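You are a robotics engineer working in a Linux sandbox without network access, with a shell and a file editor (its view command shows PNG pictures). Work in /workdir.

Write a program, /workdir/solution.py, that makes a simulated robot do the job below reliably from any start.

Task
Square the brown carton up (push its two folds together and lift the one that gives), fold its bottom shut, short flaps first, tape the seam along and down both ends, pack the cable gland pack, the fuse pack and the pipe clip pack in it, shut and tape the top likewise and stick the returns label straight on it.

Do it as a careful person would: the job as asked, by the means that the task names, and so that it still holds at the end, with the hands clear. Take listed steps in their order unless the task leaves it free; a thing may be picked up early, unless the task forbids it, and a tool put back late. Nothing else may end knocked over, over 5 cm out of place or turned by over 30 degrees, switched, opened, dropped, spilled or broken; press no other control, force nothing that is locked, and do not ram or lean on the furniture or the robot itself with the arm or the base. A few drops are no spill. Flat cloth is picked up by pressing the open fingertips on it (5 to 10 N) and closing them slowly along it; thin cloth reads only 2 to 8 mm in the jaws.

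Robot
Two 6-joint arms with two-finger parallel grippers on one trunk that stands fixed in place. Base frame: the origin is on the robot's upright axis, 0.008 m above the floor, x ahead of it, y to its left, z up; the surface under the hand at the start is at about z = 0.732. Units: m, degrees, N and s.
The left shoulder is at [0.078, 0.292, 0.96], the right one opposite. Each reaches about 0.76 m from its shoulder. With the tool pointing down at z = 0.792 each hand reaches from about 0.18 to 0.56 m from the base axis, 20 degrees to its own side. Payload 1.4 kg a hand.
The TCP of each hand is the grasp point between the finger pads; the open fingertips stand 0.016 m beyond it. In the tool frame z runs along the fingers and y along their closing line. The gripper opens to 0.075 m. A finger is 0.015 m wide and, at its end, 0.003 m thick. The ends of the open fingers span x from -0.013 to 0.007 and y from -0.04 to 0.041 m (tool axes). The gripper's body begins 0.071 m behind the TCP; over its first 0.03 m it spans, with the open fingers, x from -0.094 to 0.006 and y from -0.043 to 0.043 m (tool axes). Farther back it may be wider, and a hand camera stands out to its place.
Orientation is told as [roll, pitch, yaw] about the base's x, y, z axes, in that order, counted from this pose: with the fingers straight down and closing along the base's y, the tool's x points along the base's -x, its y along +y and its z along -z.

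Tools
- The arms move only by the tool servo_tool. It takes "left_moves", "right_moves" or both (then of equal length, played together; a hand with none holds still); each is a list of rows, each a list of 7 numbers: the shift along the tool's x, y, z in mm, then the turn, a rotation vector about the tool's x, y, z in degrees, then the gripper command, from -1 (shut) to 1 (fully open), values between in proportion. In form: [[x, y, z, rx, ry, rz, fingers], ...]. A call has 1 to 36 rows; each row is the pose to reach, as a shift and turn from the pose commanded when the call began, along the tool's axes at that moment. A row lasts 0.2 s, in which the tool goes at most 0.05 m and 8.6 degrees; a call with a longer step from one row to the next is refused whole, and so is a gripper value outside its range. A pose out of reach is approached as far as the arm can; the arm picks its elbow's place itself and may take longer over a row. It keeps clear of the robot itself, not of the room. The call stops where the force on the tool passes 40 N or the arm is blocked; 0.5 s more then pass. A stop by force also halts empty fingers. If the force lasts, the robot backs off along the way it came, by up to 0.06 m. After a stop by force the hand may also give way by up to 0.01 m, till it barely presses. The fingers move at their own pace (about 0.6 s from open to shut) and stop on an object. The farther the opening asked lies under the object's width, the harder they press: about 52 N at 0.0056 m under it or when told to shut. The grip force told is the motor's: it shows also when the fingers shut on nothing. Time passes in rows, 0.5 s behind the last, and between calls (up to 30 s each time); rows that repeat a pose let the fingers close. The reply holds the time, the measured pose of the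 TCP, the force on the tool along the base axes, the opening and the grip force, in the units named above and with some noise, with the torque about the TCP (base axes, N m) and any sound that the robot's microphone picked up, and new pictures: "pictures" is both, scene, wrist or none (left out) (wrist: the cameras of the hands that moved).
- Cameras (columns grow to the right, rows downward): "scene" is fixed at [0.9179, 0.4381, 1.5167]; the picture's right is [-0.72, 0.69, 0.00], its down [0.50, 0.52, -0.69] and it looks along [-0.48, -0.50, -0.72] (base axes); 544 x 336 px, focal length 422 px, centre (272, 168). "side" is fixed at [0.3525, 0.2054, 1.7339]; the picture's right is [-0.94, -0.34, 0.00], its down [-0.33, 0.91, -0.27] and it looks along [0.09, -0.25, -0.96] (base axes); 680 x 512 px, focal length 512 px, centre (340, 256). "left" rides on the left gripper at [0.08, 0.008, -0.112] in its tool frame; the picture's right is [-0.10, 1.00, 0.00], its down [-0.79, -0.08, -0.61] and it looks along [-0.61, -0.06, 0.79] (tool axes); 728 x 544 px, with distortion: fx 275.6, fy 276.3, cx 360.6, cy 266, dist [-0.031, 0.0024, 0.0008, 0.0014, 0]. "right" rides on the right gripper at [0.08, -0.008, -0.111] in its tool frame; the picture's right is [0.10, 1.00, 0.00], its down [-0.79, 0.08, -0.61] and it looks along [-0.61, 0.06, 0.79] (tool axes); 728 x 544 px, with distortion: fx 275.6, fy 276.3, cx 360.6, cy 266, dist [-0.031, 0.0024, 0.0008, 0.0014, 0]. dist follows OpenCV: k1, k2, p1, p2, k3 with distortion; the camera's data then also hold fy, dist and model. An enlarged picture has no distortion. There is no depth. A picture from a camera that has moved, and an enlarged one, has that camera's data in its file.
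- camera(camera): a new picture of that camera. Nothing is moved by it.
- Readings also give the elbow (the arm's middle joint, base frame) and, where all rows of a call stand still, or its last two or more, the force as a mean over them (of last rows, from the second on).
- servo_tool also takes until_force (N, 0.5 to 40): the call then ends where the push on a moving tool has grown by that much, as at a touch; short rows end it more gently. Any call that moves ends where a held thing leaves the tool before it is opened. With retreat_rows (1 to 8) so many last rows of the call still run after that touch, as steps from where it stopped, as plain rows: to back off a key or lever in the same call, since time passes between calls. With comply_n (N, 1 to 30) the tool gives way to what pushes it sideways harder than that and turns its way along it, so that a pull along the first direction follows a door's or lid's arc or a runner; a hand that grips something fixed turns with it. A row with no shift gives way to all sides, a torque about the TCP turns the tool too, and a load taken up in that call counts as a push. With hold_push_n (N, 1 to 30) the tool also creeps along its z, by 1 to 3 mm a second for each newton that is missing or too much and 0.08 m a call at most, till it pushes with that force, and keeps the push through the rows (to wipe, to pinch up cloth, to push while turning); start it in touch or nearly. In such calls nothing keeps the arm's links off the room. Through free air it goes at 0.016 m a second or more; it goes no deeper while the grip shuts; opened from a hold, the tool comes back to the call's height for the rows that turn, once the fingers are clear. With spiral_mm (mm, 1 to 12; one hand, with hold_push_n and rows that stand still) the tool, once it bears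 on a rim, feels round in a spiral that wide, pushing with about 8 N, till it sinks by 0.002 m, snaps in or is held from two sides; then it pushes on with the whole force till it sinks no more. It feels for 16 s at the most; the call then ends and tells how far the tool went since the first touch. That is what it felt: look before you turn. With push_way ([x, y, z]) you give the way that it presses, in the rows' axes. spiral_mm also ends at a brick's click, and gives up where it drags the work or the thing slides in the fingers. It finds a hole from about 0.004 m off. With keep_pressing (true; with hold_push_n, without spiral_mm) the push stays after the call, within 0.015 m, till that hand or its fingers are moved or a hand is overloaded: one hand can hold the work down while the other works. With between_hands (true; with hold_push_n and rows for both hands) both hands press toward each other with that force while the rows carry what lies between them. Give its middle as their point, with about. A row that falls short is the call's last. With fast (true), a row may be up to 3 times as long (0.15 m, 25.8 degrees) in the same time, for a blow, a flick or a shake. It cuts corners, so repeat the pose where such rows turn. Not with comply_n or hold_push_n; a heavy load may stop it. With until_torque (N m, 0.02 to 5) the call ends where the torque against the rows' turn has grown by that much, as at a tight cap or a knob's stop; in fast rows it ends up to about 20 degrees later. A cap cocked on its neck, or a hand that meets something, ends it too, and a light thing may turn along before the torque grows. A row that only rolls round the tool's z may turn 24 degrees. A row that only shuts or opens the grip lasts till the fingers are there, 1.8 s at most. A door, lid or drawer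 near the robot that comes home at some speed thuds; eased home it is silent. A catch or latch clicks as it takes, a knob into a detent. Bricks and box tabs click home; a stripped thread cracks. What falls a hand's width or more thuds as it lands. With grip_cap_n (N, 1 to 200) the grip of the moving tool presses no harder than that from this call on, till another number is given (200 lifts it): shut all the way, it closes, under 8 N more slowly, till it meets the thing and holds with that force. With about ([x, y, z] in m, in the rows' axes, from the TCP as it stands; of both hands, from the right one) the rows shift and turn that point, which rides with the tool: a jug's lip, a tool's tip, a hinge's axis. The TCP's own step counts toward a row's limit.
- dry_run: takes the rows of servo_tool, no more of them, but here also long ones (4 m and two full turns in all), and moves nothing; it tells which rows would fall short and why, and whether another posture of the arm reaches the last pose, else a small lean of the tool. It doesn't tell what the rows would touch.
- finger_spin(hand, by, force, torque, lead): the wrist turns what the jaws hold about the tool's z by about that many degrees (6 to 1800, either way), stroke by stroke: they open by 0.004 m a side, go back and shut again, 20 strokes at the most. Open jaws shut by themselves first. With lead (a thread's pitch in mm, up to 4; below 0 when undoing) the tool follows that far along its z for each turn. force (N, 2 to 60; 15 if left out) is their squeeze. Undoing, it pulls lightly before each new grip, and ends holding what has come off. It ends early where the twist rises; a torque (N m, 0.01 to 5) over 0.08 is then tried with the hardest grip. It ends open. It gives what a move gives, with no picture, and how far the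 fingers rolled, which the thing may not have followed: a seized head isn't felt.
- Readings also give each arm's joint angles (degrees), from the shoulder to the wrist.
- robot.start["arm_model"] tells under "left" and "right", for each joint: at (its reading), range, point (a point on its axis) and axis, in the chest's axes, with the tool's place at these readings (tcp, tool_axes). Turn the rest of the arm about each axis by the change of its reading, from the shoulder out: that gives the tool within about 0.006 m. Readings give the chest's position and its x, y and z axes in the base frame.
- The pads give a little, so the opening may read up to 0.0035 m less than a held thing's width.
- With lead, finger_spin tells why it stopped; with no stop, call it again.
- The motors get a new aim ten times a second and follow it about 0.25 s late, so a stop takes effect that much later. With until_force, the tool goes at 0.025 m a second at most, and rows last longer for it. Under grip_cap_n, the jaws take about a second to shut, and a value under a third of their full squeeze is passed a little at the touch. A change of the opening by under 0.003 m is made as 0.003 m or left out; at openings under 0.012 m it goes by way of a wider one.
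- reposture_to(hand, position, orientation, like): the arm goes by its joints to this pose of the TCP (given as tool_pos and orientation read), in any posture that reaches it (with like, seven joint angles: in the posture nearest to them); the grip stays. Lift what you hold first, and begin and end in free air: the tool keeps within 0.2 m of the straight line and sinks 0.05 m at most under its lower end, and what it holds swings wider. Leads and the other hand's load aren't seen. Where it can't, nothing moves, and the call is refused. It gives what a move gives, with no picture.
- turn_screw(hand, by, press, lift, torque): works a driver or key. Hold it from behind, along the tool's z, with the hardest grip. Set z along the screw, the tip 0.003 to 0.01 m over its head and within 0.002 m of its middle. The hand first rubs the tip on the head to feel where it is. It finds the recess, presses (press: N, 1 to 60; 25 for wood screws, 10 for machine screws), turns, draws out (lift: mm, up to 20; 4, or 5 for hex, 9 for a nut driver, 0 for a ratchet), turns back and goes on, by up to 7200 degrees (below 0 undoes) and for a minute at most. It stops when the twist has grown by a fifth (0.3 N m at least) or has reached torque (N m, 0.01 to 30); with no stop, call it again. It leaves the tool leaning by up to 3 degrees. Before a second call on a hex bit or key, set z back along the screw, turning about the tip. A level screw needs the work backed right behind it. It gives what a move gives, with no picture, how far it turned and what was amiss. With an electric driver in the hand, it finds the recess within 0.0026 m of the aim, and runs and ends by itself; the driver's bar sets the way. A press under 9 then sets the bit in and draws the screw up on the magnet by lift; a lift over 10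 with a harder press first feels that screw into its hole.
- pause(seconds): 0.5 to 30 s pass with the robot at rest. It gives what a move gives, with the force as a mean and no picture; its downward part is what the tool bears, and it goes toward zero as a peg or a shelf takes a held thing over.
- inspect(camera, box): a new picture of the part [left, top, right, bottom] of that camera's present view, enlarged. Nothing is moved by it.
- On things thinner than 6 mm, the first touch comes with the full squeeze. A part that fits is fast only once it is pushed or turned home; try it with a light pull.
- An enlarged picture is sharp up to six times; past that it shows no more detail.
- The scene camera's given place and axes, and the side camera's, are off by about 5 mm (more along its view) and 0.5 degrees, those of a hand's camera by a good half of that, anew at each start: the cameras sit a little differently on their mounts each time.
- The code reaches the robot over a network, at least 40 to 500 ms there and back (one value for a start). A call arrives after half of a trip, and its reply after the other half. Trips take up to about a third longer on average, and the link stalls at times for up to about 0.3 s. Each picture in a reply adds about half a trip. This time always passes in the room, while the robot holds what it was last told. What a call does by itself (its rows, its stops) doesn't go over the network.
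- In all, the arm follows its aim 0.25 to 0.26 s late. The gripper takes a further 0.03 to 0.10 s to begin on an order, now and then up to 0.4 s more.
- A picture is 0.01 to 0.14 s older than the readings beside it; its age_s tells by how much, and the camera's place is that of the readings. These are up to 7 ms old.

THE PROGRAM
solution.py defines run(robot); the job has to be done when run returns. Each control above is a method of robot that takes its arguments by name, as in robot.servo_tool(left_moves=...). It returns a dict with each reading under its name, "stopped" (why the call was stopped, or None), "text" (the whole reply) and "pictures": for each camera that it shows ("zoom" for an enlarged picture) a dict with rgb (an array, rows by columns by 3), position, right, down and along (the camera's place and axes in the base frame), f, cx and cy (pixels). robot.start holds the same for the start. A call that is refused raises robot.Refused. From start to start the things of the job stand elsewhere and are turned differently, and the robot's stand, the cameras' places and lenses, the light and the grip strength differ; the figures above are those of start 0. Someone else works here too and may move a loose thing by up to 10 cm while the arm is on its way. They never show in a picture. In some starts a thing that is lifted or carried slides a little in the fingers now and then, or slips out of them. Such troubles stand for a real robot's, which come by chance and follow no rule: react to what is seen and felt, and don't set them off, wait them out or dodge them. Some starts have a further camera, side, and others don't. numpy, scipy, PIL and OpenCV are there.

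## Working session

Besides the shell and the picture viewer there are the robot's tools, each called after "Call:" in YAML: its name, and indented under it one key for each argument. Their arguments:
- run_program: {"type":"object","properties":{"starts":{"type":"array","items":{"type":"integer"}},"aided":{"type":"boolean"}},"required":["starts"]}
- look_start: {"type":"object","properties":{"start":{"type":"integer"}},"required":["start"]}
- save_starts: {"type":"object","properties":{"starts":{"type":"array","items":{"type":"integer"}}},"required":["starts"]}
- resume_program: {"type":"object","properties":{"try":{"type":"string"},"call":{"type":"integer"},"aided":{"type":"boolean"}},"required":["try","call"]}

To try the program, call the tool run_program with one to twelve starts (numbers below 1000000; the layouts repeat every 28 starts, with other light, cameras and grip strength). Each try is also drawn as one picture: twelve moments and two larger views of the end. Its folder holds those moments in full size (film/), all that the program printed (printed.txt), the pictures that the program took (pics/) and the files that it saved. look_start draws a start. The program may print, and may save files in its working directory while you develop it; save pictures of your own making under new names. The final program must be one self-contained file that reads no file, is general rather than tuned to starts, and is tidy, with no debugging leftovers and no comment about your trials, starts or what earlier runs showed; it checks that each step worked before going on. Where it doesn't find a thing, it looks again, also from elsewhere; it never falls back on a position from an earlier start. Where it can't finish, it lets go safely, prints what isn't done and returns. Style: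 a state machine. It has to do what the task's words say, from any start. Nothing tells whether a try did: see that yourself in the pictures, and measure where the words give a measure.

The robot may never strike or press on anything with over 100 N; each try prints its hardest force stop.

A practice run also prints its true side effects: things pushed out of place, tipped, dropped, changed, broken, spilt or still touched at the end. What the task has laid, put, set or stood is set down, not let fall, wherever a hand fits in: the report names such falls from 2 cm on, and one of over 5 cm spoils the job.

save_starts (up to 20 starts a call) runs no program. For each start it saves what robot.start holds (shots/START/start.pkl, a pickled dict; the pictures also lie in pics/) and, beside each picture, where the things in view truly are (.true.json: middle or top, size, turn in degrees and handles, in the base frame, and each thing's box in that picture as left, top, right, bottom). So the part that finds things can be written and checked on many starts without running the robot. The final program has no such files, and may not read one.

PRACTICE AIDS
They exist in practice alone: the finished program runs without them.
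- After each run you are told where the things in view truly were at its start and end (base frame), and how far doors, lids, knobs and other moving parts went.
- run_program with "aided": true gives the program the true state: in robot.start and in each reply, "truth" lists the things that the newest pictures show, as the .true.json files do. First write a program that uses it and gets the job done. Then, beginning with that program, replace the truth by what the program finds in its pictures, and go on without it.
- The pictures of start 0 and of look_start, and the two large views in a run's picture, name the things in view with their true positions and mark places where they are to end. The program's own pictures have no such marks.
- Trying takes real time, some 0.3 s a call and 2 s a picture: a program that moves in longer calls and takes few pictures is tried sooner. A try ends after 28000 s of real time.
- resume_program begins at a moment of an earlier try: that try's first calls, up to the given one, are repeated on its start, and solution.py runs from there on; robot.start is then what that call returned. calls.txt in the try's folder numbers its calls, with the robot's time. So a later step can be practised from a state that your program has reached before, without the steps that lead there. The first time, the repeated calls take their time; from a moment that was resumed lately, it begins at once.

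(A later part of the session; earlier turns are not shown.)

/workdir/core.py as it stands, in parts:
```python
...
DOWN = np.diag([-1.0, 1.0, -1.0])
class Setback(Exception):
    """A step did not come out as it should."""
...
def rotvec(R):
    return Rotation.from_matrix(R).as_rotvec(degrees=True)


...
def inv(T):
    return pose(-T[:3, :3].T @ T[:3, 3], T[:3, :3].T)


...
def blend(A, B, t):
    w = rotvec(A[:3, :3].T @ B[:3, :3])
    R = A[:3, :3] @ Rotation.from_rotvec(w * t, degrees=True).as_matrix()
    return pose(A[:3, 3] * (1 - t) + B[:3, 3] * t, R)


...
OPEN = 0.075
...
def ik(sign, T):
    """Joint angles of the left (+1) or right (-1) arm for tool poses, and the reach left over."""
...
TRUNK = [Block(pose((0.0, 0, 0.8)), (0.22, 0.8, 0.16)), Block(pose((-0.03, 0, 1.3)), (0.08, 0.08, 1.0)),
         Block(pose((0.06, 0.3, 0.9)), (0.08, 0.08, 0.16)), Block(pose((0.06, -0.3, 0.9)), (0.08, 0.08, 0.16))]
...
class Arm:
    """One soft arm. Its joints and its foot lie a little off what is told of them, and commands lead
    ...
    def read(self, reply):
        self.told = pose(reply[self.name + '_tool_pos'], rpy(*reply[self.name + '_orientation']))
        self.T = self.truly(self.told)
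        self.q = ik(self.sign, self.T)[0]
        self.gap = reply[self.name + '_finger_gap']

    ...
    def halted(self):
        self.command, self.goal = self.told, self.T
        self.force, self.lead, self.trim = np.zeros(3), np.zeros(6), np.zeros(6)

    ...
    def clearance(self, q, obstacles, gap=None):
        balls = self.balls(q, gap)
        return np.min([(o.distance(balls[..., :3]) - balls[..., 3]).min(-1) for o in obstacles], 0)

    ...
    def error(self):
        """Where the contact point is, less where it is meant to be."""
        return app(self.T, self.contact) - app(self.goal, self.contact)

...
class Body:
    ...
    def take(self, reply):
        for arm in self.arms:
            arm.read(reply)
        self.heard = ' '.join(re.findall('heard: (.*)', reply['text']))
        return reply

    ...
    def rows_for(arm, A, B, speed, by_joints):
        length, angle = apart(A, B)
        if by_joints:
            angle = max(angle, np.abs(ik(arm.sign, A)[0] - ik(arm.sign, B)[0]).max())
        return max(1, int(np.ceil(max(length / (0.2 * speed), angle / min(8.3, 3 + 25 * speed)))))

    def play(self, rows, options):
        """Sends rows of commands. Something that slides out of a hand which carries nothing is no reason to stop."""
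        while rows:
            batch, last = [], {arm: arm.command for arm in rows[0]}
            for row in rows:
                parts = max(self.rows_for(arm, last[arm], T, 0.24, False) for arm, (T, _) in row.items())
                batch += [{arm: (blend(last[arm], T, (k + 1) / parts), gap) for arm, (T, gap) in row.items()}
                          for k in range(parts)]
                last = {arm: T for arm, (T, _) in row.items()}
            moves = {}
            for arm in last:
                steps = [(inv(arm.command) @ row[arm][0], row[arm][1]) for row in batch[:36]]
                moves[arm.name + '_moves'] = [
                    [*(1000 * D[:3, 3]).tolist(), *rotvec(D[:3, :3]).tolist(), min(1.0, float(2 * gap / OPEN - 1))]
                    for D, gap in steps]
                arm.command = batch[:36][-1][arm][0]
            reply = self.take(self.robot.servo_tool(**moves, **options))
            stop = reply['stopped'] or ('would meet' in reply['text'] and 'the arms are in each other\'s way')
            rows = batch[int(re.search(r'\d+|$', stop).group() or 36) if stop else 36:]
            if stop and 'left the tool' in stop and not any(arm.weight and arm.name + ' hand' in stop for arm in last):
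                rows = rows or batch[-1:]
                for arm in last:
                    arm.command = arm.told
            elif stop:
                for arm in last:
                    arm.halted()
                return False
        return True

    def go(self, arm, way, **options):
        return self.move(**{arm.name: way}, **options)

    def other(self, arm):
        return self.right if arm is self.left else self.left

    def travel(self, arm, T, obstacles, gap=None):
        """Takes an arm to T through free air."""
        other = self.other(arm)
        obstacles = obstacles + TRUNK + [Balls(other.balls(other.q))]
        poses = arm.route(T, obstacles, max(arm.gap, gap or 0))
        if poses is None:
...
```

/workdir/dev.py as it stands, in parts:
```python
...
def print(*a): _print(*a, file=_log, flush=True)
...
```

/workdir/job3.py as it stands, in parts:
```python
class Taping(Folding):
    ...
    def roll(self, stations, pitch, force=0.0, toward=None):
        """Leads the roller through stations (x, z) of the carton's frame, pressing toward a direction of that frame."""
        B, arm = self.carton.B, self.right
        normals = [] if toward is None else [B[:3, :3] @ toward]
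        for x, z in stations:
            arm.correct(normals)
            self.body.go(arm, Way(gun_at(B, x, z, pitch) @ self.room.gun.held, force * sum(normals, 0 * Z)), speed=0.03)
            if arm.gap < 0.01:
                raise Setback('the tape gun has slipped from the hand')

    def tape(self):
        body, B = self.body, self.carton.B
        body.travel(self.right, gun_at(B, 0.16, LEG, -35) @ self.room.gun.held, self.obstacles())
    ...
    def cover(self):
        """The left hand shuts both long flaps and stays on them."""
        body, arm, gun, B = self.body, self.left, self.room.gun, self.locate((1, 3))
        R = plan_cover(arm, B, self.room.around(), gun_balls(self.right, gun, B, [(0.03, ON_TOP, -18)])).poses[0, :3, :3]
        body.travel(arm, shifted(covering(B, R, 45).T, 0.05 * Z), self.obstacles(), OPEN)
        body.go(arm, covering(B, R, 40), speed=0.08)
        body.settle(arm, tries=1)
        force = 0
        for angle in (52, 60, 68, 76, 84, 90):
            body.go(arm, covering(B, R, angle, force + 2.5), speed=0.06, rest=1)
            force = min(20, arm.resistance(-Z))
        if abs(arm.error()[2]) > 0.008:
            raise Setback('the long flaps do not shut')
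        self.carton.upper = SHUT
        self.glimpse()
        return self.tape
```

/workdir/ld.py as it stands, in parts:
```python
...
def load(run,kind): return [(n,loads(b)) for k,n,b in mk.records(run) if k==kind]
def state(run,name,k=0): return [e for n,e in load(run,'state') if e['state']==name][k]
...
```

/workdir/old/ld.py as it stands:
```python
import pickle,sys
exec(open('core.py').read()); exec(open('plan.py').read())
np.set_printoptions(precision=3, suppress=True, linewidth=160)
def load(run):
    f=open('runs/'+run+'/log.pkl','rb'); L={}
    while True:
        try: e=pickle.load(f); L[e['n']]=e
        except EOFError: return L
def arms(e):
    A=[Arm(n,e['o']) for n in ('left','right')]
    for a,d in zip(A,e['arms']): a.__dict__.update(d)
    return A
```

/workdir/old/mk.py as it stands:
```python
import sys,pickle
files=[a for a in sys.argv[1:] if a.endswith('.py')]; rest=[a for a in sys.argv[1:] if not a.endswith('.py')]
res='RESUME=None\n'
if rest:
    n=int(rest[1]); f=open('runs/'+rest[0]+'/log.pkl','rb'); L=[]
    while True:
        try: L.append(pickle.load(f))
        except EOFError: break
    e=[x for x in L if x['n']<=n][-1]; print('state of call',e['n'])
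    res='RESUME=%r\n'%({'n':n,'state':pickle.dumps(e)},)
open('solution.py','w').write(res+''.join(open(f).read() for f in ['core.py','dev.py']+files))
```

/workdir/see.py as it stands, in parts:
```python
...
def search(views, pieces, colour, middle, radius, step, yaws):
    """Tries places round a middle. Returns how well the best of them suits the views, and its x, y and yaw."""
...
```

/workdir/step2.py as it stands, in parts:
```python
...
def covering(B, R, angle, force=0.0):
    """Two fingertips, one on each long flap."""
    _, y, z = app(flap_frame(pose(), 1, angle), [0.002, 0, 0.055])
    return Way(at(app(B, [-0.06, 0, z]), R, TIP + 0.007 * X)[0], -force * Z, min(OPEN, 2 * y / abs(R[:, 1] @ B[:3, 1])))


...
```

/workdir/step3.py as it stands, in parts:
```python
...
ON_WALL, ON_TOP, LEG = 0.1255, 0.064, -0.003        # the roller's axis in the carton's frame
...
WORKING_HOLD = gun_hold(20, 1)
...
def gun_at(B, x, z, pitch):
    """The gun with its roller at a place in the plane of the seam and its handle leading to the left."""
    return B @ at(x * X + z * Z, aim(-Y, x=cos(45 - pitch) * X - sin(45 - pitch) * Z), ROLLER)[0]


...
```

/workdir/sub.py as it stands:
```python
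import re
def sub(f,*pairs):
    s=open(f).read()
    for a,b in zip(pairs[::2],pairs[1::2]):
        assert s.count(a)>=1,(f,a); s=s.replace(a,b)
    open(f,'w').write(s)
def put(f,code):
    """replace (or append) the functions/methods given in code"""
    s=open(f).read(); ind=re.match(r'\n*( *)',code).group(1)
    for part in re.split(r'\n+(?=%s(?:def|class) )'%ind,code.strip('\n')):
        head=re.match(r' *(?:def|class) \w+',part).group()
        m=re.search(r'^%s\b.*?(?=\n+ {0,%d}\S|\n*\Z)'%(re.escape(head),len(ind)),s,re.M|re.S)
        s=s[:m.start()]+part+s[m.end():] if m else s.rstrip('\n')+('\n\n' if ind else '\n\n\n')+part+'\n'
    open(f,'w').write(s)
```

Call:
resume_program:
  try: "069_start47"
  call: 139
  aided: true

```text
start 47: the program ran to its end; ended at 513 s after 162 calls; force stops 1, the hardest at 40 N; side effects: none; picture: runs/074_start47/film.png
truly, at the start (base frame, m): brown carton middle [0.483, -0.108, 0.741], turned -93.0 degrees; cable gland pack middle [0.333, 0.147, 0.759], turned -81.0 degrees; brown carton inside top [0.438, -0.106, 0.818], turned -93.0 degrees; fuse pack middle [0.45, 0.123, 0.749], turned -141.0 degrees; pipe clip pack middle [0.387, 0.307, 0.758], turned -129.0 degrees; returns label middle [0.557, 0.201, 0.814], turned -91.0 degrees; brown carton left bottom flap middle [0.399, -0.069, 0.747], turned to 0.0 degrees (shut 90.0, open 0.0); brown carton front bottom flap middle [0.394, -0.104, 0.741], turned to 0.0 degrees (shut 90.0, open 0.0); brown carton back bottom flap middle [0.387, -0.254, 0.75], turned to 0.0 degrees (shut 90.0, open 0.0); brown carton left wall middle [0.484, -0.073, 0.747], turned to 2.0 degrees (shut 90.0, open 0.0); brown carton right bottom flap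 middle [0.389, -0.289, 0.744], turned to -0.0 degrees (shut 90.0, open 0.0); brown carton back wall middle [0.476, -0.258, 0.75], turned to 178.0 degrees (shut 90.0, open 0.0); brown carton right wall middle [0.474, -0.293, 0.744], turned to 2.0 degrees (shut 90.0, open 0.0); brown carton left top flap middle [0.569, -0.077, 0.747], turned to 0.0 degrees (shut 90.0, open 0.0); brown carton front top flap middle [0.571, -0.112, 0.741], turned to 0.0 degrees (shut 90.0, open 0.0); brown carton back top flap middle [0.565, -0.262, 0.75], turned to 0.0 degrees (shut 90.0, open 0.0)
truly, at the end (base frame, m): brown carton middle [0.397, 0.04, 0.895], turned -40.0 degrees; cable gland pack middle [0.327, 0.237, 0.759], turned -76.0 degrees; brown carton inside top [0.425, 0.074, 0.818], turned -40.0 degrees; fuse pack middle [0.455, 0.138, 0.749], turned -140.0 degrees; pipe clip pack middle [0.39, 0.313, 0.758], turned -133.0 degrees; returns label middle [0.557, 0.201, 0.814], turned -91.0 degrees; blue tape gun middle [0.454, -0.465, 0.768], turned 39.0 degrees; brown carton front top flap middle [0.34, -0.029, 0.894], turned to 1.1 degrees (shut 90.0, open 0.0); brown carton left wall middle [0.311, 0.111, 0.818], turned to 89.6 degrees (shut 90.0, open 0.0); brown carton left top flap middle [0.256, 0.046, 0.818], turned to -1.4 degrees (shut 90.0, open 0.0); brown carton front bottom flap middle [0.444, 0.098, 0.865], turned to 50.3 degrees (shut 90.0, open 0.0); brown carton left bottom flap middle [0.371, 0.124, 0.818], turned to 87.2 degrees (shut 90.0, open 0.0); brown carton right bottom flap middle [0.485, 0.03, 0.818], turned to 87.1 degrees (shut 90.0, open 0.0); brown carton back bottom flap middle [0.445, 0.097, 0.77], turned to 49.3 degrees (shut 90.0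, open 0.0); brown carton back wall middle [0.397, 0.039, 0.741], turned to 90.4 degrees (shut 90.0, open 0.0); brown carton right wall middle [0.483, -0.032, 0.818], turned to 89.6 degrees (shut 90.0, open 0.0)
truly, parts that move: brown carton left bottom flap turns from 90 (shut) to 0 (open) degrees: 0 at the start, 0 to 95.2 on the way, 87.2 at the end; brown carton front bottom flap turns from 90 (shut) to 0 (open) degrees: 0 at the start, 0 to 90.3 on the way, 50.3 at the end; brown carton back bottom flap turns from 90 (shut) to 0 (open) degrees: 0 at the start, -1.3 to 90.3 on the way, 49.3 at the end; brown carton left wall turns from 90 (shut) to 0 (open) degrees: 2 at the start, 2 to 89.9 on the way, 89.6 at the end; brown carton right bottom flap turns from 90 (shut) to 0 (open) degrees: -0 at the start, -0 to 101.4 on the way, 87.1 at the end; brown carton back wall turns from 90 (shut) to 0 (open) degrees: 178 at the start, 90.1 to 178 on the way, 90.4 at the end; brown carton right wall turns from 90 (shut) to 0 (open) degrees: 2 at the start, 2 to 89.9 on the way, 89.6 at the end; brown carton left top flap turns from 90 (shut) to 0 (open) degrees: 0 at the start, -1.5 to 0.9 on the way, -1.4 at the end
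```

```bash
cd /workdir && ./lg 074_47 146 zz eF | cut -c1-7500
```

```text
146 fold_long_flaps l0,1,-1 F2,-2,-1 r1,0,-1 F-1,0,2 w90 lb65 rb66 @432,-135,866 y-50 t90 | 147 l-3,1,-4 F2,-2,-4 r-3,-1,-7 F0,0,-2 lb93 rb98 | 148 l1,4,-4 F-4,2,-1 r-3,-1,-6 F0,0,-2 w88 bb7 lb95 @430,-138,866 y-49 | !STOP 149 stopped in row 6 (left hand): the held thing left the tool; the commanded pose is now the measured one | 150 l-2,2,-3 F-1,1,-2 r-3,-1,-7 F0,0,-2 w87 bb50 lb90 rb101 @432,-142,867 y-47 | 151 grip l-2,2,-6 F-2,2,-1 bb57 @432,-142,868 | 152 fold_long_flaps l-1,0,-1 F-1,1,-5 r-2,-1,-2 F-1,0,1 rb89 @431,-141,868 | ~ 156 carton True 3 share 0.83 426,-140,865 y-47.2 c87 90,57,90,0 w88 @431,-142,868 | 157 shut_flap r0,0,-3 F1,1,-1 lb91 | 158 settle r1,0,1 F0,0,0 | 159 shut_flap l-3,-2,-1 F-2,0,-5 r2,0,1 F3,3,-2 w87 fb7 | 160 l-3,-2,-1 F-3,-1,-5 r2,1,2 F4,3,-2 fb9 @431,-141,868 | 161 l-4,-3,-1 F-3,-2,-5 r1,0,-1 F5,5,-3 fb13 @432,-140,868 | 162 l-4,-4,-1 F-5,-3,-5 r-1,0,-4 F5,5,-2 fb18 @432,-141,868 | 163 l-5,-5,-2 F-2,-6,-6 r0,1,-5 F6,5,-4 bb56 fb27 @432,-140,867 | 164 l-5,-7,-2 F-5,-4,-5 r1,0,-6 F6,5,-5 w88 bb52 fb34 lb90 @432,-142,866 | 165 l-4,-5,-3 F-1,-4,-5 r-1,0,-3 F5,4,-7 bb47 fb39 lb88 @432,-141,866 | 166 l-2,-3,-4 F1,-4,-6 r-1,-1,-2 F6,5,-10 bb41 fb53 lb89 rb88 @433,-140,866 | 167 l-2,-2,-4 F2,-4,-6 r-2,-2,-4 F4,3,-9 bb40 fb70 | 168 l-1,-1,-4 F2,-3,-6 r-3,-2,-7 F2,2,-8 fb89 lb90 rb90 @433,-139,866 | 169 l1,1,-4 F1,-1,-5 r3,1,2 F1,1,-8 fb90 @433,-140,866 | 170 fold_long_flaps l1,-1,-1 F3,-3,-2 r1,0,-0 F1,1,-12 w87 bb32 ft2 lb91 @430,-142,866 | 171 l0,1,-2 F-5,3,2 lb90 | ~ 175 carton True 3 share 0.79 425,-141,865 y-46.9 c88 90,32,90,90 | 176 shut_flap l1,0,-6 F0,0,2 | 177 settle l0,-1,-4 F0,2,4 | 178 shut_flap l-1,-1,-4 F-1,0,1 r2,1,-0 F1,1,-12 bb40 | 179 l-4,-4,-4 F-2,0,0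 r3,1,0 F1,1,-12 bb45 bt-2 ft4 @428,-144,866 | 180 l-6,-5,-5 F-2,0,-1 r2,3,-0 F0,0,-10 bb50 ft6 @426,-146,865 | 181 l-5,-5,-3 F-2,-1,-3 r3,2,0 F1,1,-11 bb54 | 182 l-6,-4,-3 F-2,0,-3 r3,2,-0 F0,0,-11 bb63 | 183 l-4,-3,-1 F-1,0,-4 r3,2,-1 F0,0,-11 bb70 | 184 l-3,-1,-2 F-1,0,-5 r3,2,-0 F0,0,-11 bb81 ft4 @428,-145,866 | 185 l1,2,-0 F0,0,-7 r3,2,-0 F0,0,-12 bb90 @428,-144,866 | 187 fold_long_flaps l-2,-1,-3 F0,2,3 r-2,1,-0 F-2,-2,3 w88 bb52 fb53 lb89 rb89 @434,-142,866 y-46 | = 187 take_gun 76s wall 88 bbf=52 fbf=53 lbf=89 rbf=89 @434,-142,866 y-46 t90 | ~ 190 tape gun True 2 share 0.96 ('426,-522', 39) ('403,-547,768', 39.0) | 191 fetch r-1,1,-1 F0,0,-1 | 192 r-2,1,-1 F1,0,-1 | 193 settle r1,0,-1 F1,0,0 | 194 grip r1,0,-1 F1,0,0 | 195 fetch r1,3,-1 F0,0,0 | ~ 196 hold ('-1,0,3', '0,1,0', '400,-544,786') ('404,-546,784', 1) | = 196 cover 88s wall 88 bbf=52 fbf=53 lbf=89 rbf=89 @434,-142,866 y-46 t90 | ~ 199 carton True 3 share 0.62 426,-142,865 y-46.0 c87 88,51,88,56 | 201 cover l0,-1,-4 F0,1,2 | 202 settle l1,0,-3 F-2,3,4 | 203 cover l-1,3,-6 F-1,2,1 bb58 fb54 | 204 l-1,4,-7 F-1,2,-1 bb65 fb64 @433,-143,866 | 205 l-2,4,-9 F-1,1,-3 bb75 fb73 @434,-142,866 | 206 l-3,5,-10 F0,1,-5 bb83 fb82 lb90 rb90 | 207 l-3,5,-9 F-1,1,-6 bb89 fb89 | 208 l-3,3,-5 F0,1,-8 bb90 fb90 | ~ 210 carton True 2 share 0.91 427,-141,865 y-45.6 c87 90,90,90,90 | = 210 tape 115s wall 88 bbf=90 fbf=90 lbf=90 rbf=90 @434,-142,866 y-46 t90 | ~ 212 hold ('1,0,5', '0,3,0', '558,-275,1012') ('561,-275,1010', 89) | 213 roll r-5,0,-4 F0,0,0 | 214 r3,0,4 F0,0,-0 | 215 r-2,2,-0 F-1,2,-1 @433,-141,866 | 216 r-26,23,-6 F-2,2,0 @413,-119,866 y-44 | 217 r-24,23,-7 F-3,1,2 @412,-119,866 | 218 r-23,23,-10 F-3,1,2 | 219 r-22,24,-8 F-2,1,2 | 220 r-21,25,-9 F-2,0,2 | 221 r-20,25,-6 F-1,0,1 | 222 r-20,24,-5 F-1,1,0 | 223 r10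,1,5 F-1,-1,1 | 224 r22,-15,8 F0,0,0 | 225 r6,-3,2 F0,0,0 | 226 r1,-1,-2 F-1,0,1 | 227 r1,0,3 F1,0,-0 | 228 r0,0,0 F0,0,0 | 229 r-20,-5,-19 F0,0,-1 y-45 | 230 r-23,-7,-33 F1,1,-3 | 231 r-14,-13,-34 F-1,1,-0 | 232 r-9,-18,-26 F-2,2,1 w87 @410,-119,866 y-46 | 233 r-11,-7,-26 F-3,2,2 @397,-102,866 y-45 | 234 r-11,-9,-25 F-4,2,2 @391,-96,866 | 235 r-11,-8,-25 F-3,2,1 @382,-88,866 y-46 | 236 r-8,-14,-24 F-4,2,2 @380,-86,866 | 237 r-4,-22,-22 F-4,3,1 @378,-86,866 y-47 | 240 tape l-2,-4,3 F-2,5,4 w90 bb57 fb59 lb88 rb88 @352,-36,866 y-51 | = 241 tape_on 180s wall 90 bbf=49 fbf=51 lbf=87 rbf=87 @385,-12,866 y-27 t90 | ~ 244 carton True 3 share 0.65 380,-10,865 y-26.4 c90 90,90,90,90 bb49 fb51 lb87 rb87 @385,-12,866 y-27 | 245 roll r-31,-27,-45 F0,1,-0 @409,48,881 y-20 t104 | 246 r-21,-20,-37 F0,0,0 @415,60,884 y-18 t110 | 247 r-18,-22,-36 F0,0,0 @416,62,884 | 248 r-17,-21,-35 F-1,0,1 @416,65,885 t112 | 249 r-14,-23,-33 F-1,0,1 @416,66,885 | 250 r-14,-21,-32 F0,0,1 @418,70,886 t114 | 251 r-12,-23,-31 F0,0,0 @418,71,886 t115 | 252 r-11,-22,-31 F-1,0,1 @419,74,886 y-19 t116 | 253 r-10,-22,-31 F-1,0,1 @420,75,886 t117 | 254 r-10,-21,-33 F-1,0,1 @418,75,886 y-21 t116 | 255 r-9,-19,-29 F0,0,1 @418,77,886 y-22 t117 | 256 r9,7,-1 F-1,-1,2 @430,122,877 y-13 t147 | 257 r4,8,12 F-1,-1,2 @428,118,872 t153 | 258 r0,3,2 F0,0,1 | 259 r-2,0,2 F1,0,1 | 260 r0,1,1 F1,0,0 | 262 tape_on l-10,-1,-16 F1,2,-7 bt7 @411,77,932 y-20 t144 | 263 roll r12,-19,4 F1,0,-0 | 264 r32,-41,10 F1,0,-0 | 265 r28,-22,11 F2,1,-1 | 266 r28,-18,9 F2,1,-1 | 267 r26,-19,8 F2,1,-1 | 268 r28,-21,13 F2,1,-2 ft3 | 269 r31,-25,16 F2,1,-3 ft4 | 270 r32,-29,19 F3,2,-4 ft6 | 271 r19,-6,10 F0,4,-4 ft10 @410,81,932 y-23 t143 | = 273 cut 245s wall 90 btf=7 fbf=51 ftf=10 lbf=87 rbf=87 @410,81,932 y-23 t143 | !SHORT 274 right row 3 (row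 3: the arm would meet the robot's body; short by 0.006 m and 1.0 degrees) | 274 r0,0,0 F0,0,-4 ft7 @410,83,932 y-24 | !SHORT 275 right row 1 (row 1: the arm would meet the robot's body; short by 0.017 m and 3.0 degrees) | 275 r0,0,0 F0,0,-4 | !SHORT 276 right row 1 (row 1: the arm would meet the robot's body; short by 0.018 m and 3.0 degrees) | 276 r0,0,0 F0,0,-4 ft6 | !SHORT 277 right row 1 (row 1: the arm would meet the robot's body; short by 0.019 m and 3.0 degrees) | 277 r0,0,0 F0,0,-4 | !SHORT 278 right row 1 (row 1: the arm would meet the robot's body; short by 0.019 m and 3.0 degrees) | 278 r0,0,0 F0,0,-4 | !SHORT 279 right row 1 (row 1: the arm would meet the robot's body; short by 0.019 m and 3.0 degrees) | 279 r0,0,0 F0,0,-4 | 280 cut l-3,-2,-4 F0,1,6 bb49 fb50 @416,89,932 y-40 t154 | ~ 284 hold ('-6,0,-4', '0,-10,0', '464,-489,790') ('476,-488,790', 15) | 285 put r60,77,35 F-28,-18,-2 @397,40,818 t180 | 286 settle r49,66,28 F-33,-18,-2 | 287 r45,71,29 F-32,-19,-2 | 288 r45,72,29 F-33,-19,-2 | 289 put r45,70,41 F-31,-18,-3 | 290 release r65,58,-1 F-32,-16,14 | 291 grip r74,49,1 F-33,-14,13 | 292 release r48,57,-54 F-32,-15,33 | ~ 293 tape gun True 1 share 0.88 ('475,-457', 48) ('460,-485,768', 49.0) | ~ 296 carton False 3 share 0.18 380,-10,865 y-26.4 c90 90,90,90,90 | ~ 300 carton False 3 share 0.20 380,-10,865 y-26.4 c90 90,90,90,90 | !STOP 301 stopped in row 5 (right hand): the force on the tool passed its limit at 40 N (the readings are from after the stop); the commanded pose is now the me | !SETBACK 301 the right arm met something on its way ['cut:1828', 'locate:1511', 'travel:429'] | = end 301 302s wall 90 bbf=49 fbf=50 lbf=87 rbf=87 @397,40,818 y-40 t180
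```

```bash
cd /workdir && python3 - <<'E'
exec(open('ld.py').read())
for n,e in load('074_start47','move'):
    if n in (213,229,237,260,271,274,275,279):
        a=e['arms'][1]; print(n,a.q.round(0),ik(-1,a.command)[0].round(0),'trunk %.0f'%(1000*a.clearance(ik(-1,a.command)[0],TRUNK)),[round(1000*a.clearance(ik(-1,a.command)[0],[t])) for t in TRUNK])
B=state('074_start47','tape')['job'].carton.B
for st in ((0.16,LEG,-35),(.104,ON_TOP,-18),(-.104,ON_TOP,-18),(-.133,.06,5),(-ON_WALL,LEG,5),(-.2,LEG,5),(-.14,-.09,5),(-.15,.1,5)):
    q=ik(-1,gun_at(B,*st)@WORKING_HOLD)[0]; print(st,q.round(0),round(1000*a.clearance(q,TRUNK)))
E
grep -n "^27[45]\b" runs/074_start47/calls.txt | cut -c1-400
```

```text
213 [ -2.   8. 102.  13.  53. -31.] [ -1.   6.  99.   9.  55. -32.] trunk 183 [283, 211, 551, 183]
229 [ 15. -10. 111.  16.  74. -35.] [ 16. -10. 109.  11.  76. -37.] trunk 180 [280, 196, 525, 180]
237 [ 29. -17. 118.  12.  89. -32.] [ 31. -17. 117.  10.  86. -28.] trunk 172 [272, 194, 445, 172]
260 [ 96.   2. 117.  -5. 140. -34.] [ 96.   2. 116.  -8. 143. -38.] trunk -37 [143, -37, 163, 184]
271 [ 92.   2. 128. -20. 138. -36.] [ 93.   2. 126. -26. 134. -34.] trunk -15 [106, -15, 144, 184]
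274 [ 95.   4. 125. -17. 139. -35.] [ 95.   5. 124. -17. 140. -35.] trunk -31 [103, -31, 131, 183]
275 [ 95.   5. 124. -16. 139. -34.] [ 95.   5. 123. -16. 140. -35.] trunk -31 [103, -31, 130, 183]
279 [ 95.   5. 124. -16. 139. -34.] [ 95.   5. 123. -16. 140. -35.] trunk -32 [103, -32, 130, 183]
(0.16, -0.003, -35) [ -6.   9. 103.   6.  47. -30.] 182
(0.104, 0.064, -18) [ 13. -13. 115.   7.  69. -36.] 177
(-0.104, 0.064, -18) [ 58. -21. 120.  10. 112. -21.] 133
(-0.133, 0.06, 5) [ 82.  -6. 123.  -6. 142. -35.] 36
(-0.1255, -0.003, 5) [ 81.  -2. 135. -23. 141. -36.] 42
(-0.2, -0.003, 5) [ 91.   9. 122. -15. 150. -29.] -10
(-0.14, -0.09, 5) [ 83.  15. 141. -45. 143. -35.] 32
(-0.15, 0.1, 5) [ 85.  -5. 113.   4. 144. -34.] 25
274:274 470.8 s servo_tool
275:275 471.8 s servo_tool
```

```bash
cd /workdir
python3 - <<'E'
from sub import *
sub('job3.py','''        if abs(arm.error()[2]) > 0.008:
''','''        body.go(arm, covering(B, R, 90, 20), speed=0.06, rest=1)
        if abs(arm.error()[2]) > 0.008:
''','''                raise Setback('the tape gun has slipped from the hand')
''','''                raise Setback('the tape gun has slipped from the hand')
            if np.linalg.norm(arm.error()) > 0.025:
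                raise Setback('the roller is off the seam')
''')
E
python3 mk.py 074_start47 cover
```

```text
resume 074_start47 196
```

Call:
resume_program:
  try: "074_start47"
  call: 196
  aided: true

```text
start 47: the program ran to its end; ended at 376 s after 13 calls; force stops 0; side effects: pk carton back bottom is still touched; pk carton front bottom is still touched; pk gun is still touched; picture: runs/075_start47/film.png
truly, at the start (base frame, m): brown carton middle [0.483, -0.108, 0.741], turned -93.0 degrees; cable gland pack middle [0.333, 0.147, 0.759], turned -81.0 degrees; brown carton inside top [0.438, -0.106, 0.818], turned -93.0 degrees; fuse pack middle [0.45, 0.123, 0.749], turned -141.0 degrees; pipe clip pack middle [0.387, 0.307, 0.758], turned -129.0 degrees; returns label middle [0.557, 0.201, 0.814], turned -91.0 degrees; brown carton left bottom flap middle [0.399, -0.069, 0.747], turned to 0.0 degrees (shut 90.0, open 0.0); brown carton front bottom flap middle [0.394, -0.104, 0.741], turned to 0.0 degrees (shut 90.0, open 0.0); brown carton back bottom flap middle [0.387, -0.254, 0.75], turned to 0.0 degrees (shut 90.0, open 0.0); brown carton left wall middle [0.484, -0.073, 0.747], turned to 2.0 degrees (shut 90.0, open 0.0); brown carton right bottom flap middle [0.389, -0.289, 0.744], turned to -0.0 degrees (shut 90.0, open 0.0); brown carton back wall middle [0.476, -0.258, 0.75], turned to 178.0 degrees (shut 90.0, open 0.0); brown carton right wall middle [0.474, -0.293, 0.744], turned to 2.0 degrees (shut 90.0, open 0.0); brown carton left top flap middle [0.569, -0.077, 0.747], turned to 0.0 degrees (shut 90.0, open 0.0); brown carton front top flap middle [0.571, -0.112, 0.741], turned to 0.0 degrees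 (shut 90.0, open 0.0); brown carton back top flap middle [0.565, -0.262, 0.75], turned to 0.0 degrees (shut 90.0, open 0.0)
truly, at the end (base frame, m): brown carton middle [0.376, -0.193, 0.866], turned -46.0 degrees; cable gland pack middle [0.333, 0.147, 0.759], turned -81.0 degrees; brown carton inside top [0.432, -0.14, 0.91], turned -46.0 degrees; fuse pack middle [0.45, 0.123, 0.749], turned -141.0 degrees; pipe clip pack middle [0.387, 0.307, 0.758], turned -129.0 degrees; returns label middle [0.557, 0.201, 0.814], turned -91.0 degrees; brown carton left bottom flap middle [0.382, -0.09, 0.912], turned to 90.0 degrees (shut 90.0, open 0.0); brown carton left wall middle [0.357, -0.061, 0.866], turned to 87.6 degrees (shut 90.0, open 0.0); blue tape gun middle [0.404, -0.546, 0.784], turned 39.0 degrees; brown carton front bottom flap middle [0.404, -0.167, 0.916], turned to 90.3 degrees (shut 90.0, open 0.0); brown carton back bottom flap middle [0.464, -0.118, 0.916], turned to 90.3 degrees (shut 90.0, open 0.0); brown carton back wall middle [0.491, -0.091, 0.866], turned to 92.4 degrees (shut 90.0, open 0.0); brown carton right bottom flap middle [0.486, -0.194, 0.912], turned to 90.0 degrees (shut 90.0, open 0.0); brown carton left top flap middle [0.357, -0.061, 0.781], turned to -0.0 degrees (shut 90.0, open 0.0); brown carton front top flap middle [0.377, -0.192, 0.777], turned to 1.2 degrees (shut 90.0, open 0.0); brown carton back top flap middle [0.491, -0.092, 0.777], turned to 0.9 degrees (shut 90.0, open 0.0)
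truly, parts that move: brown carton left bottom flap turns from 90 (shut) to 0 (open) degrees: 0 at the start, 0 to 95.2 on the way, 90 at the end; brown carton front bottom flap turns from 90 (shut) to 0 (open) degrees: 0 at the start, 0 to 90.3 on the way, 90.3 at the end; brown carton back bottom flap turns from 90 (shut) to 0 (open) degrees: 0 at the start, -1.3 to 90.3 on the way, 90.3 at the end; brown carton left wall turns from 90 (shut) to 0 (open) degrees: 2 at the start, 2 to 89.6 on the way, 87.6 at the end; brown carton right bottom flap turns from 90 (shut) to 0 (open) degrees: -0 at the start, -0 to 101.4 on the way, 90 at the end; brown carton back wall turns from 90 (shut) to 0 (open) degrees: 178 at the start, 90.4 to 178 on the way, 92.4 at the end; brown carton right wall turns from 90 (shut) to 0 (open) degrees: 2 at the start, 2 to 89.6 on the way, 87.6 at the end; brown carton left top flap turns from 90 (shut) to 0 (open) degrees: 0 at the start, 0 to 0 on the way, -0 at the end
```

```bash
cd /workdir && ./lg 075_47 208 zz eF | cut -c1-5000
```

```text
208 cover l-2,2,-5 F0,0,-8 w88 bb90 fb90 lb90 rb90 @434,-142,866 y-46 t90 | 209 l-6,6,-15 F-1,1,-18 | !SETBACK 209 the long flaps do not shut ['cover:1845'] | = end 209 103s wall 88 bbf=90 fbf=90 lbf=90 rbf=90 @434,-142,866 y-46 t90
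```

```bash
cd /workdir && python3 - <<'E'
from sub import *
sub('job3.py','if abs(arm.error()[2]) > 0.008:','if not -0.025 < arm.error()[2] < 0.004:')
E
python3 mk.py 074_start47 cover
```

```text
resume 074_start47 196
```

Call:
resume_program:
  try: "074_start47"
  call: 196
  aided: true

```text
start 47: the program ran to its end; ended at 382 s after 16 calls; force stops 0; side effects: pk carton back bottom is still touched; pk carton front bottom is still touched; picture: runs/076_start47/film.png
truly, at the start (base frame, m): brown carton middle [0.483, -0.108, 0.741], turned -93.0 degrees; cable gland pack middle [0.333, 0.147, 0.759], turned -81.0 degrees; brown carton inside top [0.438, -0.106, 0.818], turned -93.0 degrees; fuse pack middle [0.45, 0.123, 0.749], turned -141.0 degrees; pipe clip pack middle [0.387, 0.307, 0.758], turned -129.0 degrees; returns label middle [0.557, 0.201, 0.814], turned -91.0 degrees; brown carton left bottom flap middle [0.399, -0.069, 0.747], turned to 0.0 degrees (shut 90.0, open 0.0); brown carton front bottom flap middle [0.394, -0.104, 0.741], turned to 0.0 degrees (shut 90.0, open 0.0); brown carton back bottom flap middle [0.387, -0.254, 0.75], turned to 0.0 degrees (shut 90.0, open 0.0); brown carton left wall middle [0.484, -0.073, 0.747], turned to 2.0 degrees (shut 90.0, open 0.0); brown carton right bottom flap middle [0.389, -0.289, 0.744], turned to -0.0 degrees (shut 90.0, open 0.0); brown carton back wall middle [0.476, -0.258, 0.75], turned to 178.0 degrees (shut 90.0, open 0.0); brown carton right wall middle [0.474, -0.293, 0.744], turned to 2.0 degrees (shut 90.0, open 0.0); brown carton left top flap middle [0.569, -0.077, 0.747], turned to 0.0 degrees (shut 90.0, open 0.0); brown carton front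 top flap middle [0.571, -0.112, 0.741], turned to 0.0 degrees (shut 90.0, open 0.0); brown carton back top flap middle [0.565, -0.262, 0.75], turned to 0.0 degrees (shut 90.0, open 0.0)
truly, at the end (base frame, m): brown carton middle [0.376, -0.193, 0.866], turned -46.0 degrees; cable gland pack middle [0.333, 0.147, 0.759], turned -81.0 degrees; brown carton inside top [0.432, -0.14, 0.91], turned -46.0 degrees; fuse pack middle [0.45, 0.123, 0.749], turned -141.0 degrees; pipe clip pack middle [0.387, 0.307, 0.758], turned -129.0 degrees; returns label middle [0.557, 0.201, 0.814], turned -91.0 degrees; brown carton left bottom flap middle [0.382, -0.09, 0.913], turned to 89.2 degrees (shut 90.0, open 0.0); brown carton front bottom flap middle [0.402, -0.168, 0.929], turned to 71.3 degrees (shut 90.0, open 0.0); brown carton back bottom flap middle [0.465, -0.117, 0.927], turned to 73.7 degrees (shut 90.0, open 0.0); brown carton left wall middle [0.357, -0.061, 0.866], turned to 87.7 degrees (shut 90.0, open 0.0); brown carton back wall middle [0.491, -0.091, 0.866], turned to 92.3 degrees (shut 90.0, open 0.0); brown carton right bottom flap middle [0.486, -0.194, 0.913], turned to 89.3 degrees (shut 90.0, open 0.0); brown carton left top flap middle [0.357, -0.061, 0.781], turned to -0.0 degrees (shut 90.0, open 0.0); brown carton right wall middle [0.511, -0.223, 0.866], turned to 87.7 degrees (shut 90.0, open 0.0); brown carton front top flap middle [0.377, -0.193, 0.777], turned to 1.0 degrees (shut 90.0, open 0.0); brown carton back top flap middle [0.491, -0.092, 0.777], turned to 1.1 degrees (shut 90.0, open 0.0)
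truly, parts that move: brown carton left bottom flap turns from 90 (shut) to 0 (open) degrees: 0 at the start, 0 to 90 on the way, 89.2 at the end; brown carton front bottom flap turns from 90 (shut) to 0 (open) degrees: 0 at the start, 0 to 90.3 on the way, 71.3 at the end; brown carton back bottom flap turns from 90 (shut) to 0 (open) degrees: 0 at the start, 0 to 90.3 on the way, 73.7 at the end; brown carton left wall turns from 90 (shut) to 0 (open) degrees: 2 at the start, 2 to 87.7 on the way, 87.7 at the end; brown carton right bottom flap turns from 90 (shut) to 0 (open) degrees: -0 at the start, -0 to 90 on the way, 89.3 at the end; brown carton back wall turns from 90 (shut) to 0 (open) degrees: 178 at the start, 92.3 to 178 on the way, 92.3 at the end; brown carton right wall turns from 90 (shut) to 0 (open) degrees: 2 at the start, 2 to 87.7 on the way, 87.7 at the end; brown carton left top flap turns from 90 (shut) to 0 (open) degrees: 0 at the start, 0 to 0 on the way, -0 at the end
```

```bash
cd /workdir && ./lg 076_47 209 zz eF | cut -c1-5000
```

```text
209 cover l-6,6,-15 F-1,2,-17 w88 bb90 fb90 lb90 rb90 @434,-142,866 y-46 t90 | ~ 211 carton True 2 share 0.91 427,-141,865 y-45.9 c87 90,90,90,90 | = 211 tape 28s wall 88 bbf=90 fbf=90 lbf=90 rbf=90 @434,-142,866 y-46 t90 | !STOP 212 stopped in row 21 (right hand): the held thing left the tool; the commanded pose is now the measured one | !SETBACK 212 the right arm met something on its way ['tape:1789', 'travel:429'] | = end 212 36s wall 88 bbf=74 fbf=71 lbf=89 rbf=89 @434,-142,866 y-46 t90
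```

```bash
cd /workdir && python3 - <<'E'
exec(open('ld.py').read())
for n,e in load('076_start47','move'):
    if n==212:
        a=e['arms'][1]; G=a.T@inv(WORKING_HOLD); print(G.round(2), e['truth']['blue tape gun'], 'blue tape gun' in e['fresh'])
im=cv2.imread('runs/076_start47/film.png'); cv2.imwrite('v/m.png',im[600:])
E
cat runs/076_start47/printed.txt | tail -3
```

```text
[[-0.19  0.16 -0.97  0.55]
 [ 0.1  -0.98 -0.18 -0.4 ]
 [-0.98 -0.13  0.17  0.95]
 [ 0.    0.    0.    1.  ]] {'name': 'blue tape gun', 'centre': [0.404, -0.546, 0.784], 'size': [0.307, 0.125, 0.058], 'yaw': 39.0, 'tilt': 1, 'foot_top_z': [0.754, 0.814], 'handles': [[0.342, -0.618, 0.784]]} False
```

View /workdir/v/m.png

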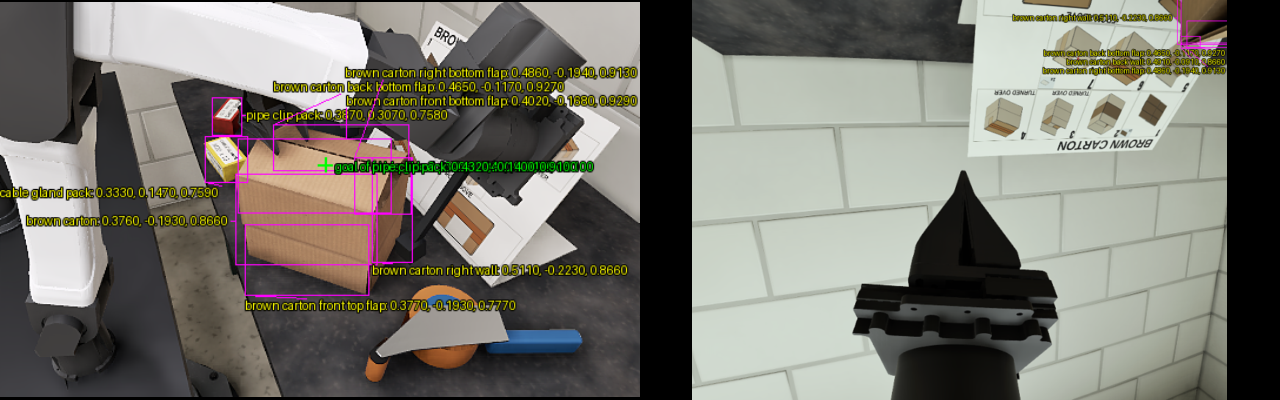

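```bash
cd /workdir
python3 - <<'E'
from sub import *
put('core.py','''
    def play(self, rows, options):
        """Sends rows of commands. A stop makes both arms slack, so one that only holds still is told its command
        again. Something that slides out of a hand which carries nothing is no reason to stop."""
        moving, through = list(rows[0]), True
        while rows:
            batch, last = [], {arm: arm.command for arm in rows[0]}
            for row in rows:
                parts = max(self.rows_for(arm, last[arm], T, 0.24, False) for arm, (T, _) in row.items())
                batch += [{arm: (blend(last[arm], T, (k + 1) / parts), gap) for arm, (T, gap) in row.items()}
                          for k in range(parts)]
                last = {arm: T for arm, (T, _) in row.items()}
            moves = {}
            for arm in last:
                steps = [(inv(arm.command) @ row[arm][0], row[arm][1]) for row in batch[:36]]
                moves[arm.name + '_moves'] = [
                    [*(1000 * D[:3, 3]).tolist(), *rotvec(D[:3, :3]).tolist(), min(1.0, float(2 * gap / OPEN - 1))]
                    for D, gap in steps]
                arm.command = batch[:36][-1][arm][0]
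            reply = self.take(self.robot.servo_tool(**moves, **options))
            stop, rows = reply['stopped'], batch[36:]
            if stop:
                still = {arm: (arm.command, arm.order) for arm in self.arms if arm not in moving and through}
                for arm in self.arms:
                    arm.command = arm.told
                if 'left the tool' in stop and not any(arm.weight and arm.name + ' hand' in stop for arm in self.arms):
                    rows = [{**still, **row} for row in batch[int(re.search(r'\\d+|$', stop).group() or 36):] or batch[-1:]]
                else:
                    rows, through = [still] * bool(still), False
            elif 'would meet' in reply['text']:
                self.relax(moving)
                rows, through = [], False
        for arm in moving * (not through):
            arm.halted()
        return through

    def relax(self, arms):
        """Commands arms to where they are, when it isn't known how much of a command they have taken."""
        for arm in arms:
            angles = Rotation.from_matrix(arm.told[:3, :3] @ DOWN).as_euler('xyz', degrees=True)
            with suppress(self.robot.Refused):
                self.robot.reposture_to(hand=arm.name, position=arm.told[:3, 3].tolist(), orientation=angles.tolist())
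''')
E
python3 mk.py 076_start47 tape
```

```text
resume 076_start47 211
```

Call:
resume_program:
  try: "076_start47"
  call: 211
  aided: true

```text
start 47: the program ran to its end; ended at 497 s after 82 calls; force stops 0; side effects: none; picture: runs/077_start47/film.png
truly, at the start (base frame, m): brown carton middle [0.483, -0.108, 0.741], turned -93.0 degrees; cable gland pack middle [0.333, 0.147, 0.759], turned -81.0 degrees; brown carton inside top [0.438, -0.106, 0.818], turned -93.0 degrees; fuse pack middle [0.45, 0.123, 0.749], turned -141.0 degrees; pipe clip pack middle [0.387, 0.307, 0.758], turned -129.0 degrees; returns label middle [0.557, 0.201, 0.814], turned -91.0 degrees; brown carton left bottom flap middle [0.399, -0.069, 0.747], turned to 0.0 degrees (shut 90.0, open 0.0); brown carton front bottom flap middle [0.394, -0.104, 0.741], turned to 0.0 degrees (shut 90.0, open 0.0); brown carton back bottom flap middle [0.387, -0.254, 0.75], turned to 0.0 degrees (shut 90.0, open 0.0); brown carton left wall middle [0.484, -0.073, 0.747], turned to 2.0 degrees (shut 90.0, open 0.0); brown carton right bottom flap middle [0.389, -0.289, 0.744], turned to -0.0 degrees (shut 90.0, open 0.0); brown carton back wall middle [0.476, -0.258, 0.75], turned to 178.0 degrees (shut 90.0, open 0.0); brown carton right wall middle [0.474, -0.293, 0.744], turned to 2.0 degrees (shut 90.0, open 0.0); brown carton left top flap middle [0.569, -0.077, 0.747], turned to 0.0 degrees (shut 90.0, open 0.0); brown carton front top flap middle [0.571, -0.112, 0.741], turned to 0.0 degrees (shut 90.0, open 0.0); brown carton back top flap middle [0.565, -0.262, 0.75], turned to 0.0 degrees (shut 90.0, open 0.0)
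truly, at the end (base frame, m): brown carton middle [0.385, -0.196, 0.866], turned -42.0 degrees; cable gland pack middle [0.333, 0.147, 0.759], turned -81.0 degrees; brown carton inside top [0.437, -0.139, 0.91], turned -42.0 degrees; fuse pack middle [0.45, 0.123, 0.749], turned -141.0 degrees; pipe clip pack middle [0.387, 0.307, 0.758], turned -129.0 degrees; returns label middle [0.557, 0.201, 0.814], turned -91.0 degrees; blue tape gun middle [0.401, -0.551, 0.768], turned 39.0 degrees; label feeder middle [0.583, 0.2, 0.777], turned -91.0 degrees; brown carton left wall middle [0.356, -0.065, 0.866], turned to 87.7 degrees (shut 90.0, open 0.0); brown carton front top flap middle [0.386, -0.195, 0.777], turned to 1.2 degrees (shut 90.0, open 0.0); brown carton left bottom flap middle [0.383, -0.092, 0.912], turned to 90.0 degrees (shut 90.0, open 0.0); brown carton right top flap middle [0.522, -0.216, 0.781], turned to -0.0 degrees (shut 90.0, open 0.0); brown carton right wall middle [0.522, -0.215, 0.866], turned to 87.7 degrees (shut 90.0, open 0.0); brown carton left top flap middle [0.356, -0.065, 0.781], turned to -0.0 degrees (shut 90.0, open 0.0)
truly, parts that move: brown carton left bottom flap turns from 90 (shut) to 0 (open) degrees: 0 at the start, 0 to 90 on the way, 90 at the end; brown carton front bottom flap turns from 90 (shut) to 0 (open) degrees: 0 at the start, 0 to 90.3 on the way, 90.2 at the end; brown carton back bottom flap turns from 90 (shut) to 0 (open) degrees: 0 at the start, 0 to 90.3 on the way, 90.3 at the end; brown carton left wall turns from 90 (shut) to 0 (open) degrees: 2 at the start, 2 to 87.7 on the way, 87.7 at the end; brown carton right bottom flap turns from 90 (shut) to 0 (open) degrees: -0 at the start, -0 to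 90 on the way, 90 at the end; brown carton back wall turns from 90 (shut) to 0 (open) degrees: 178 at the start, 92.3 to 178 on the way, 92.3 at the end; brown carton right wall turns from 90 (shut) to 0 (open) degrees: 2 at the start, 2 to 87.7 on the way, 87.7 at the end; brown carton left top flap turns from 90 (shut) to 0 (open) degrees: 0 at the start, 0 to 0 on the way, -0 at the end
```

```bash
cd /workdir && ./lg 077_47 tape zz eF | cut -c1-5000
```

```text
= 211 tape 28s wall 88 bbf=90 fbf=90 lbf=90 rbf=90 @434,-142,866 y-46 t90 | ~ 213 hold ('1,0,5', '0,3,0', '556,-275,1010') ('559,-275,1008', 89) | 214 roll r-4,-1,-3 F0,0,0 w88 bb90 fb90 lb90 rb90 @434,-142,866 y-46 t90 | 215 r4,0,3 F0,0,0 | 216 r-2,1,-1 F-1,2,-2 @434,-141,866 | 217 r-3,4,-1 F-2,4,-2 | 218 r-6,1,-3 F-4,3,1 | 219 r-6,1,-3 F-5,3,3 | 220 r-5,2,2 F-5,3,3 | 221 r-4,2,1 F-5,4,3 | 222 r-4,3,-1 F-5,4,3 @433,-141,866 | 223 r-5,3,-2 F-5,3,3 @432,-141,866 | 224 r0,4,4 F-1,1,0 @434,-141,866 | 225 r2,3,0 F-1,0,1 | 226 r1,1,-4 F-2,-1,2 | 227 r-1,-2,3 F0,0,1 | 228 r1,0,2 F1,0,-0 | 229 r0,0,0 F0,0,0 | 230 r-1,0,-1 F1,0,-4 | 231 r-2,1,-2 F1,0,-7 | 232 r3,-5,-2 F-2,0,-4 | 233 r0,-3,-2 F-2,0,-4 | 234 r1,-2,-2 F-2,0,-4 | 235 r0,0,-2 F-2,0,-5 rip | 236 r0,0,-2 F-1,0,-5 rip | 237 r-1,0,-2 F-1,0,-5 | 238 r1,-2,-2 F-2,0,-5 rip | 241 tape l-2,0,-4 F-1,3,4 | = 242 tape_on 101s wall 88 bbf=90 fbf=90 lbf=90 rbf=90 @434,-141,866 y-46 t90 | ~ 245 carton True 3 share 0.77 428,-140,865 y-45.4 c88 90,90,90,90 | 246 roll r-1,-1,-2 F-2,0,-4 | 247 r-1,1,-1 F-1,0,-6 rip | 248 r0,0,-1 F-2,0,-4 rip | 249 r1,-3,-1 F-2,0,-4 | 250 r1,-2,-1 F-3,0,-4 rip | 251 r0,0,-1 F-2,0,-5 rip | 252 r0,1,-1 F-1,0,-5 | 253 r-1,1,-1 F-1,0,-5 rip | 254 r0,-2,-1 F-1,0,-5 | 255 r3,-4,-1 F-2,0,-5 rip | 256 r1,-1,-1 F-2,0,-5 rip | 257 r-2,4,1 F-1,0,-1 |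 258 r-3,6,-2 F-2,0,3 @434,-142,866 | 259 r-2,-1,-2 F0,0,2 | 260 r0,1,1 F-1,0,1 | 261 r0,0,1 F0,0,1 | 263 tape_on l0,3,-5 F1,-1,-13 @432,-142,866 | 264 roll r-1,-4,3 F5,-1,-1 @433,-143,866 | 265 r3,-10,3 F6,-3,-1 @440,-143,866 y-43 rip | 266 r6,-7,-0 F6,-3,-1 | 267 r6,-7,2 F6,-3,-2 rip | 268 r6,-7,-0 F6,-3,-2 | 269 r6,-7,1 F6,-3,-2 | 270 r6,-6,-1 F5,-3,-1 rip | 271 r6,-7,1 F5,-3,-1 | 272 r4,3,-4 F1,0,-0 | = 274 cut 158s wall 88 bbf=90 fbf=90 lbf=90 rbf=90 @440,-143,866 y-43 t90 | 275 r0,-1,-1 F-1,0,1 | 276 r-1,-1,-0 F0,0,0 | 277 r1,-1,0 F-1,0,1 | 278 r0,0,0 F0,0,1 | !SOUND 279 ['snap'] | 279 r0,0,-0 F-1,0,1 | 280 cut l-2,-1,-6 F1,2,5 @439,-141,866 y-42 | ~ 284 hold ('-2,0,-10', '0,-3,0', '399,-543,790') ('404,-544,789', 3) | 285 put r1,-1,1 F0,0,-0 @385,-196,866 | 286 r1,1,4 F0,0,-1 | 287 release r0,-2,1 F0,0,-2 | 288 grip r1,-1,1 F0,0,-1 | 289 release r0,3,-1 F-1,-1,1 | ~ 290 tape gun True 1 share 0.99 ('425,-526', 39) ('401,-551,768', 39.0) | ~ 293 carton True 3 share 0.81 433,-139,865 y-41.4 c87 90,90,90,90 | = end 293 195s wall 88 lbf=90 @385,-196,866 y-42 t90
```

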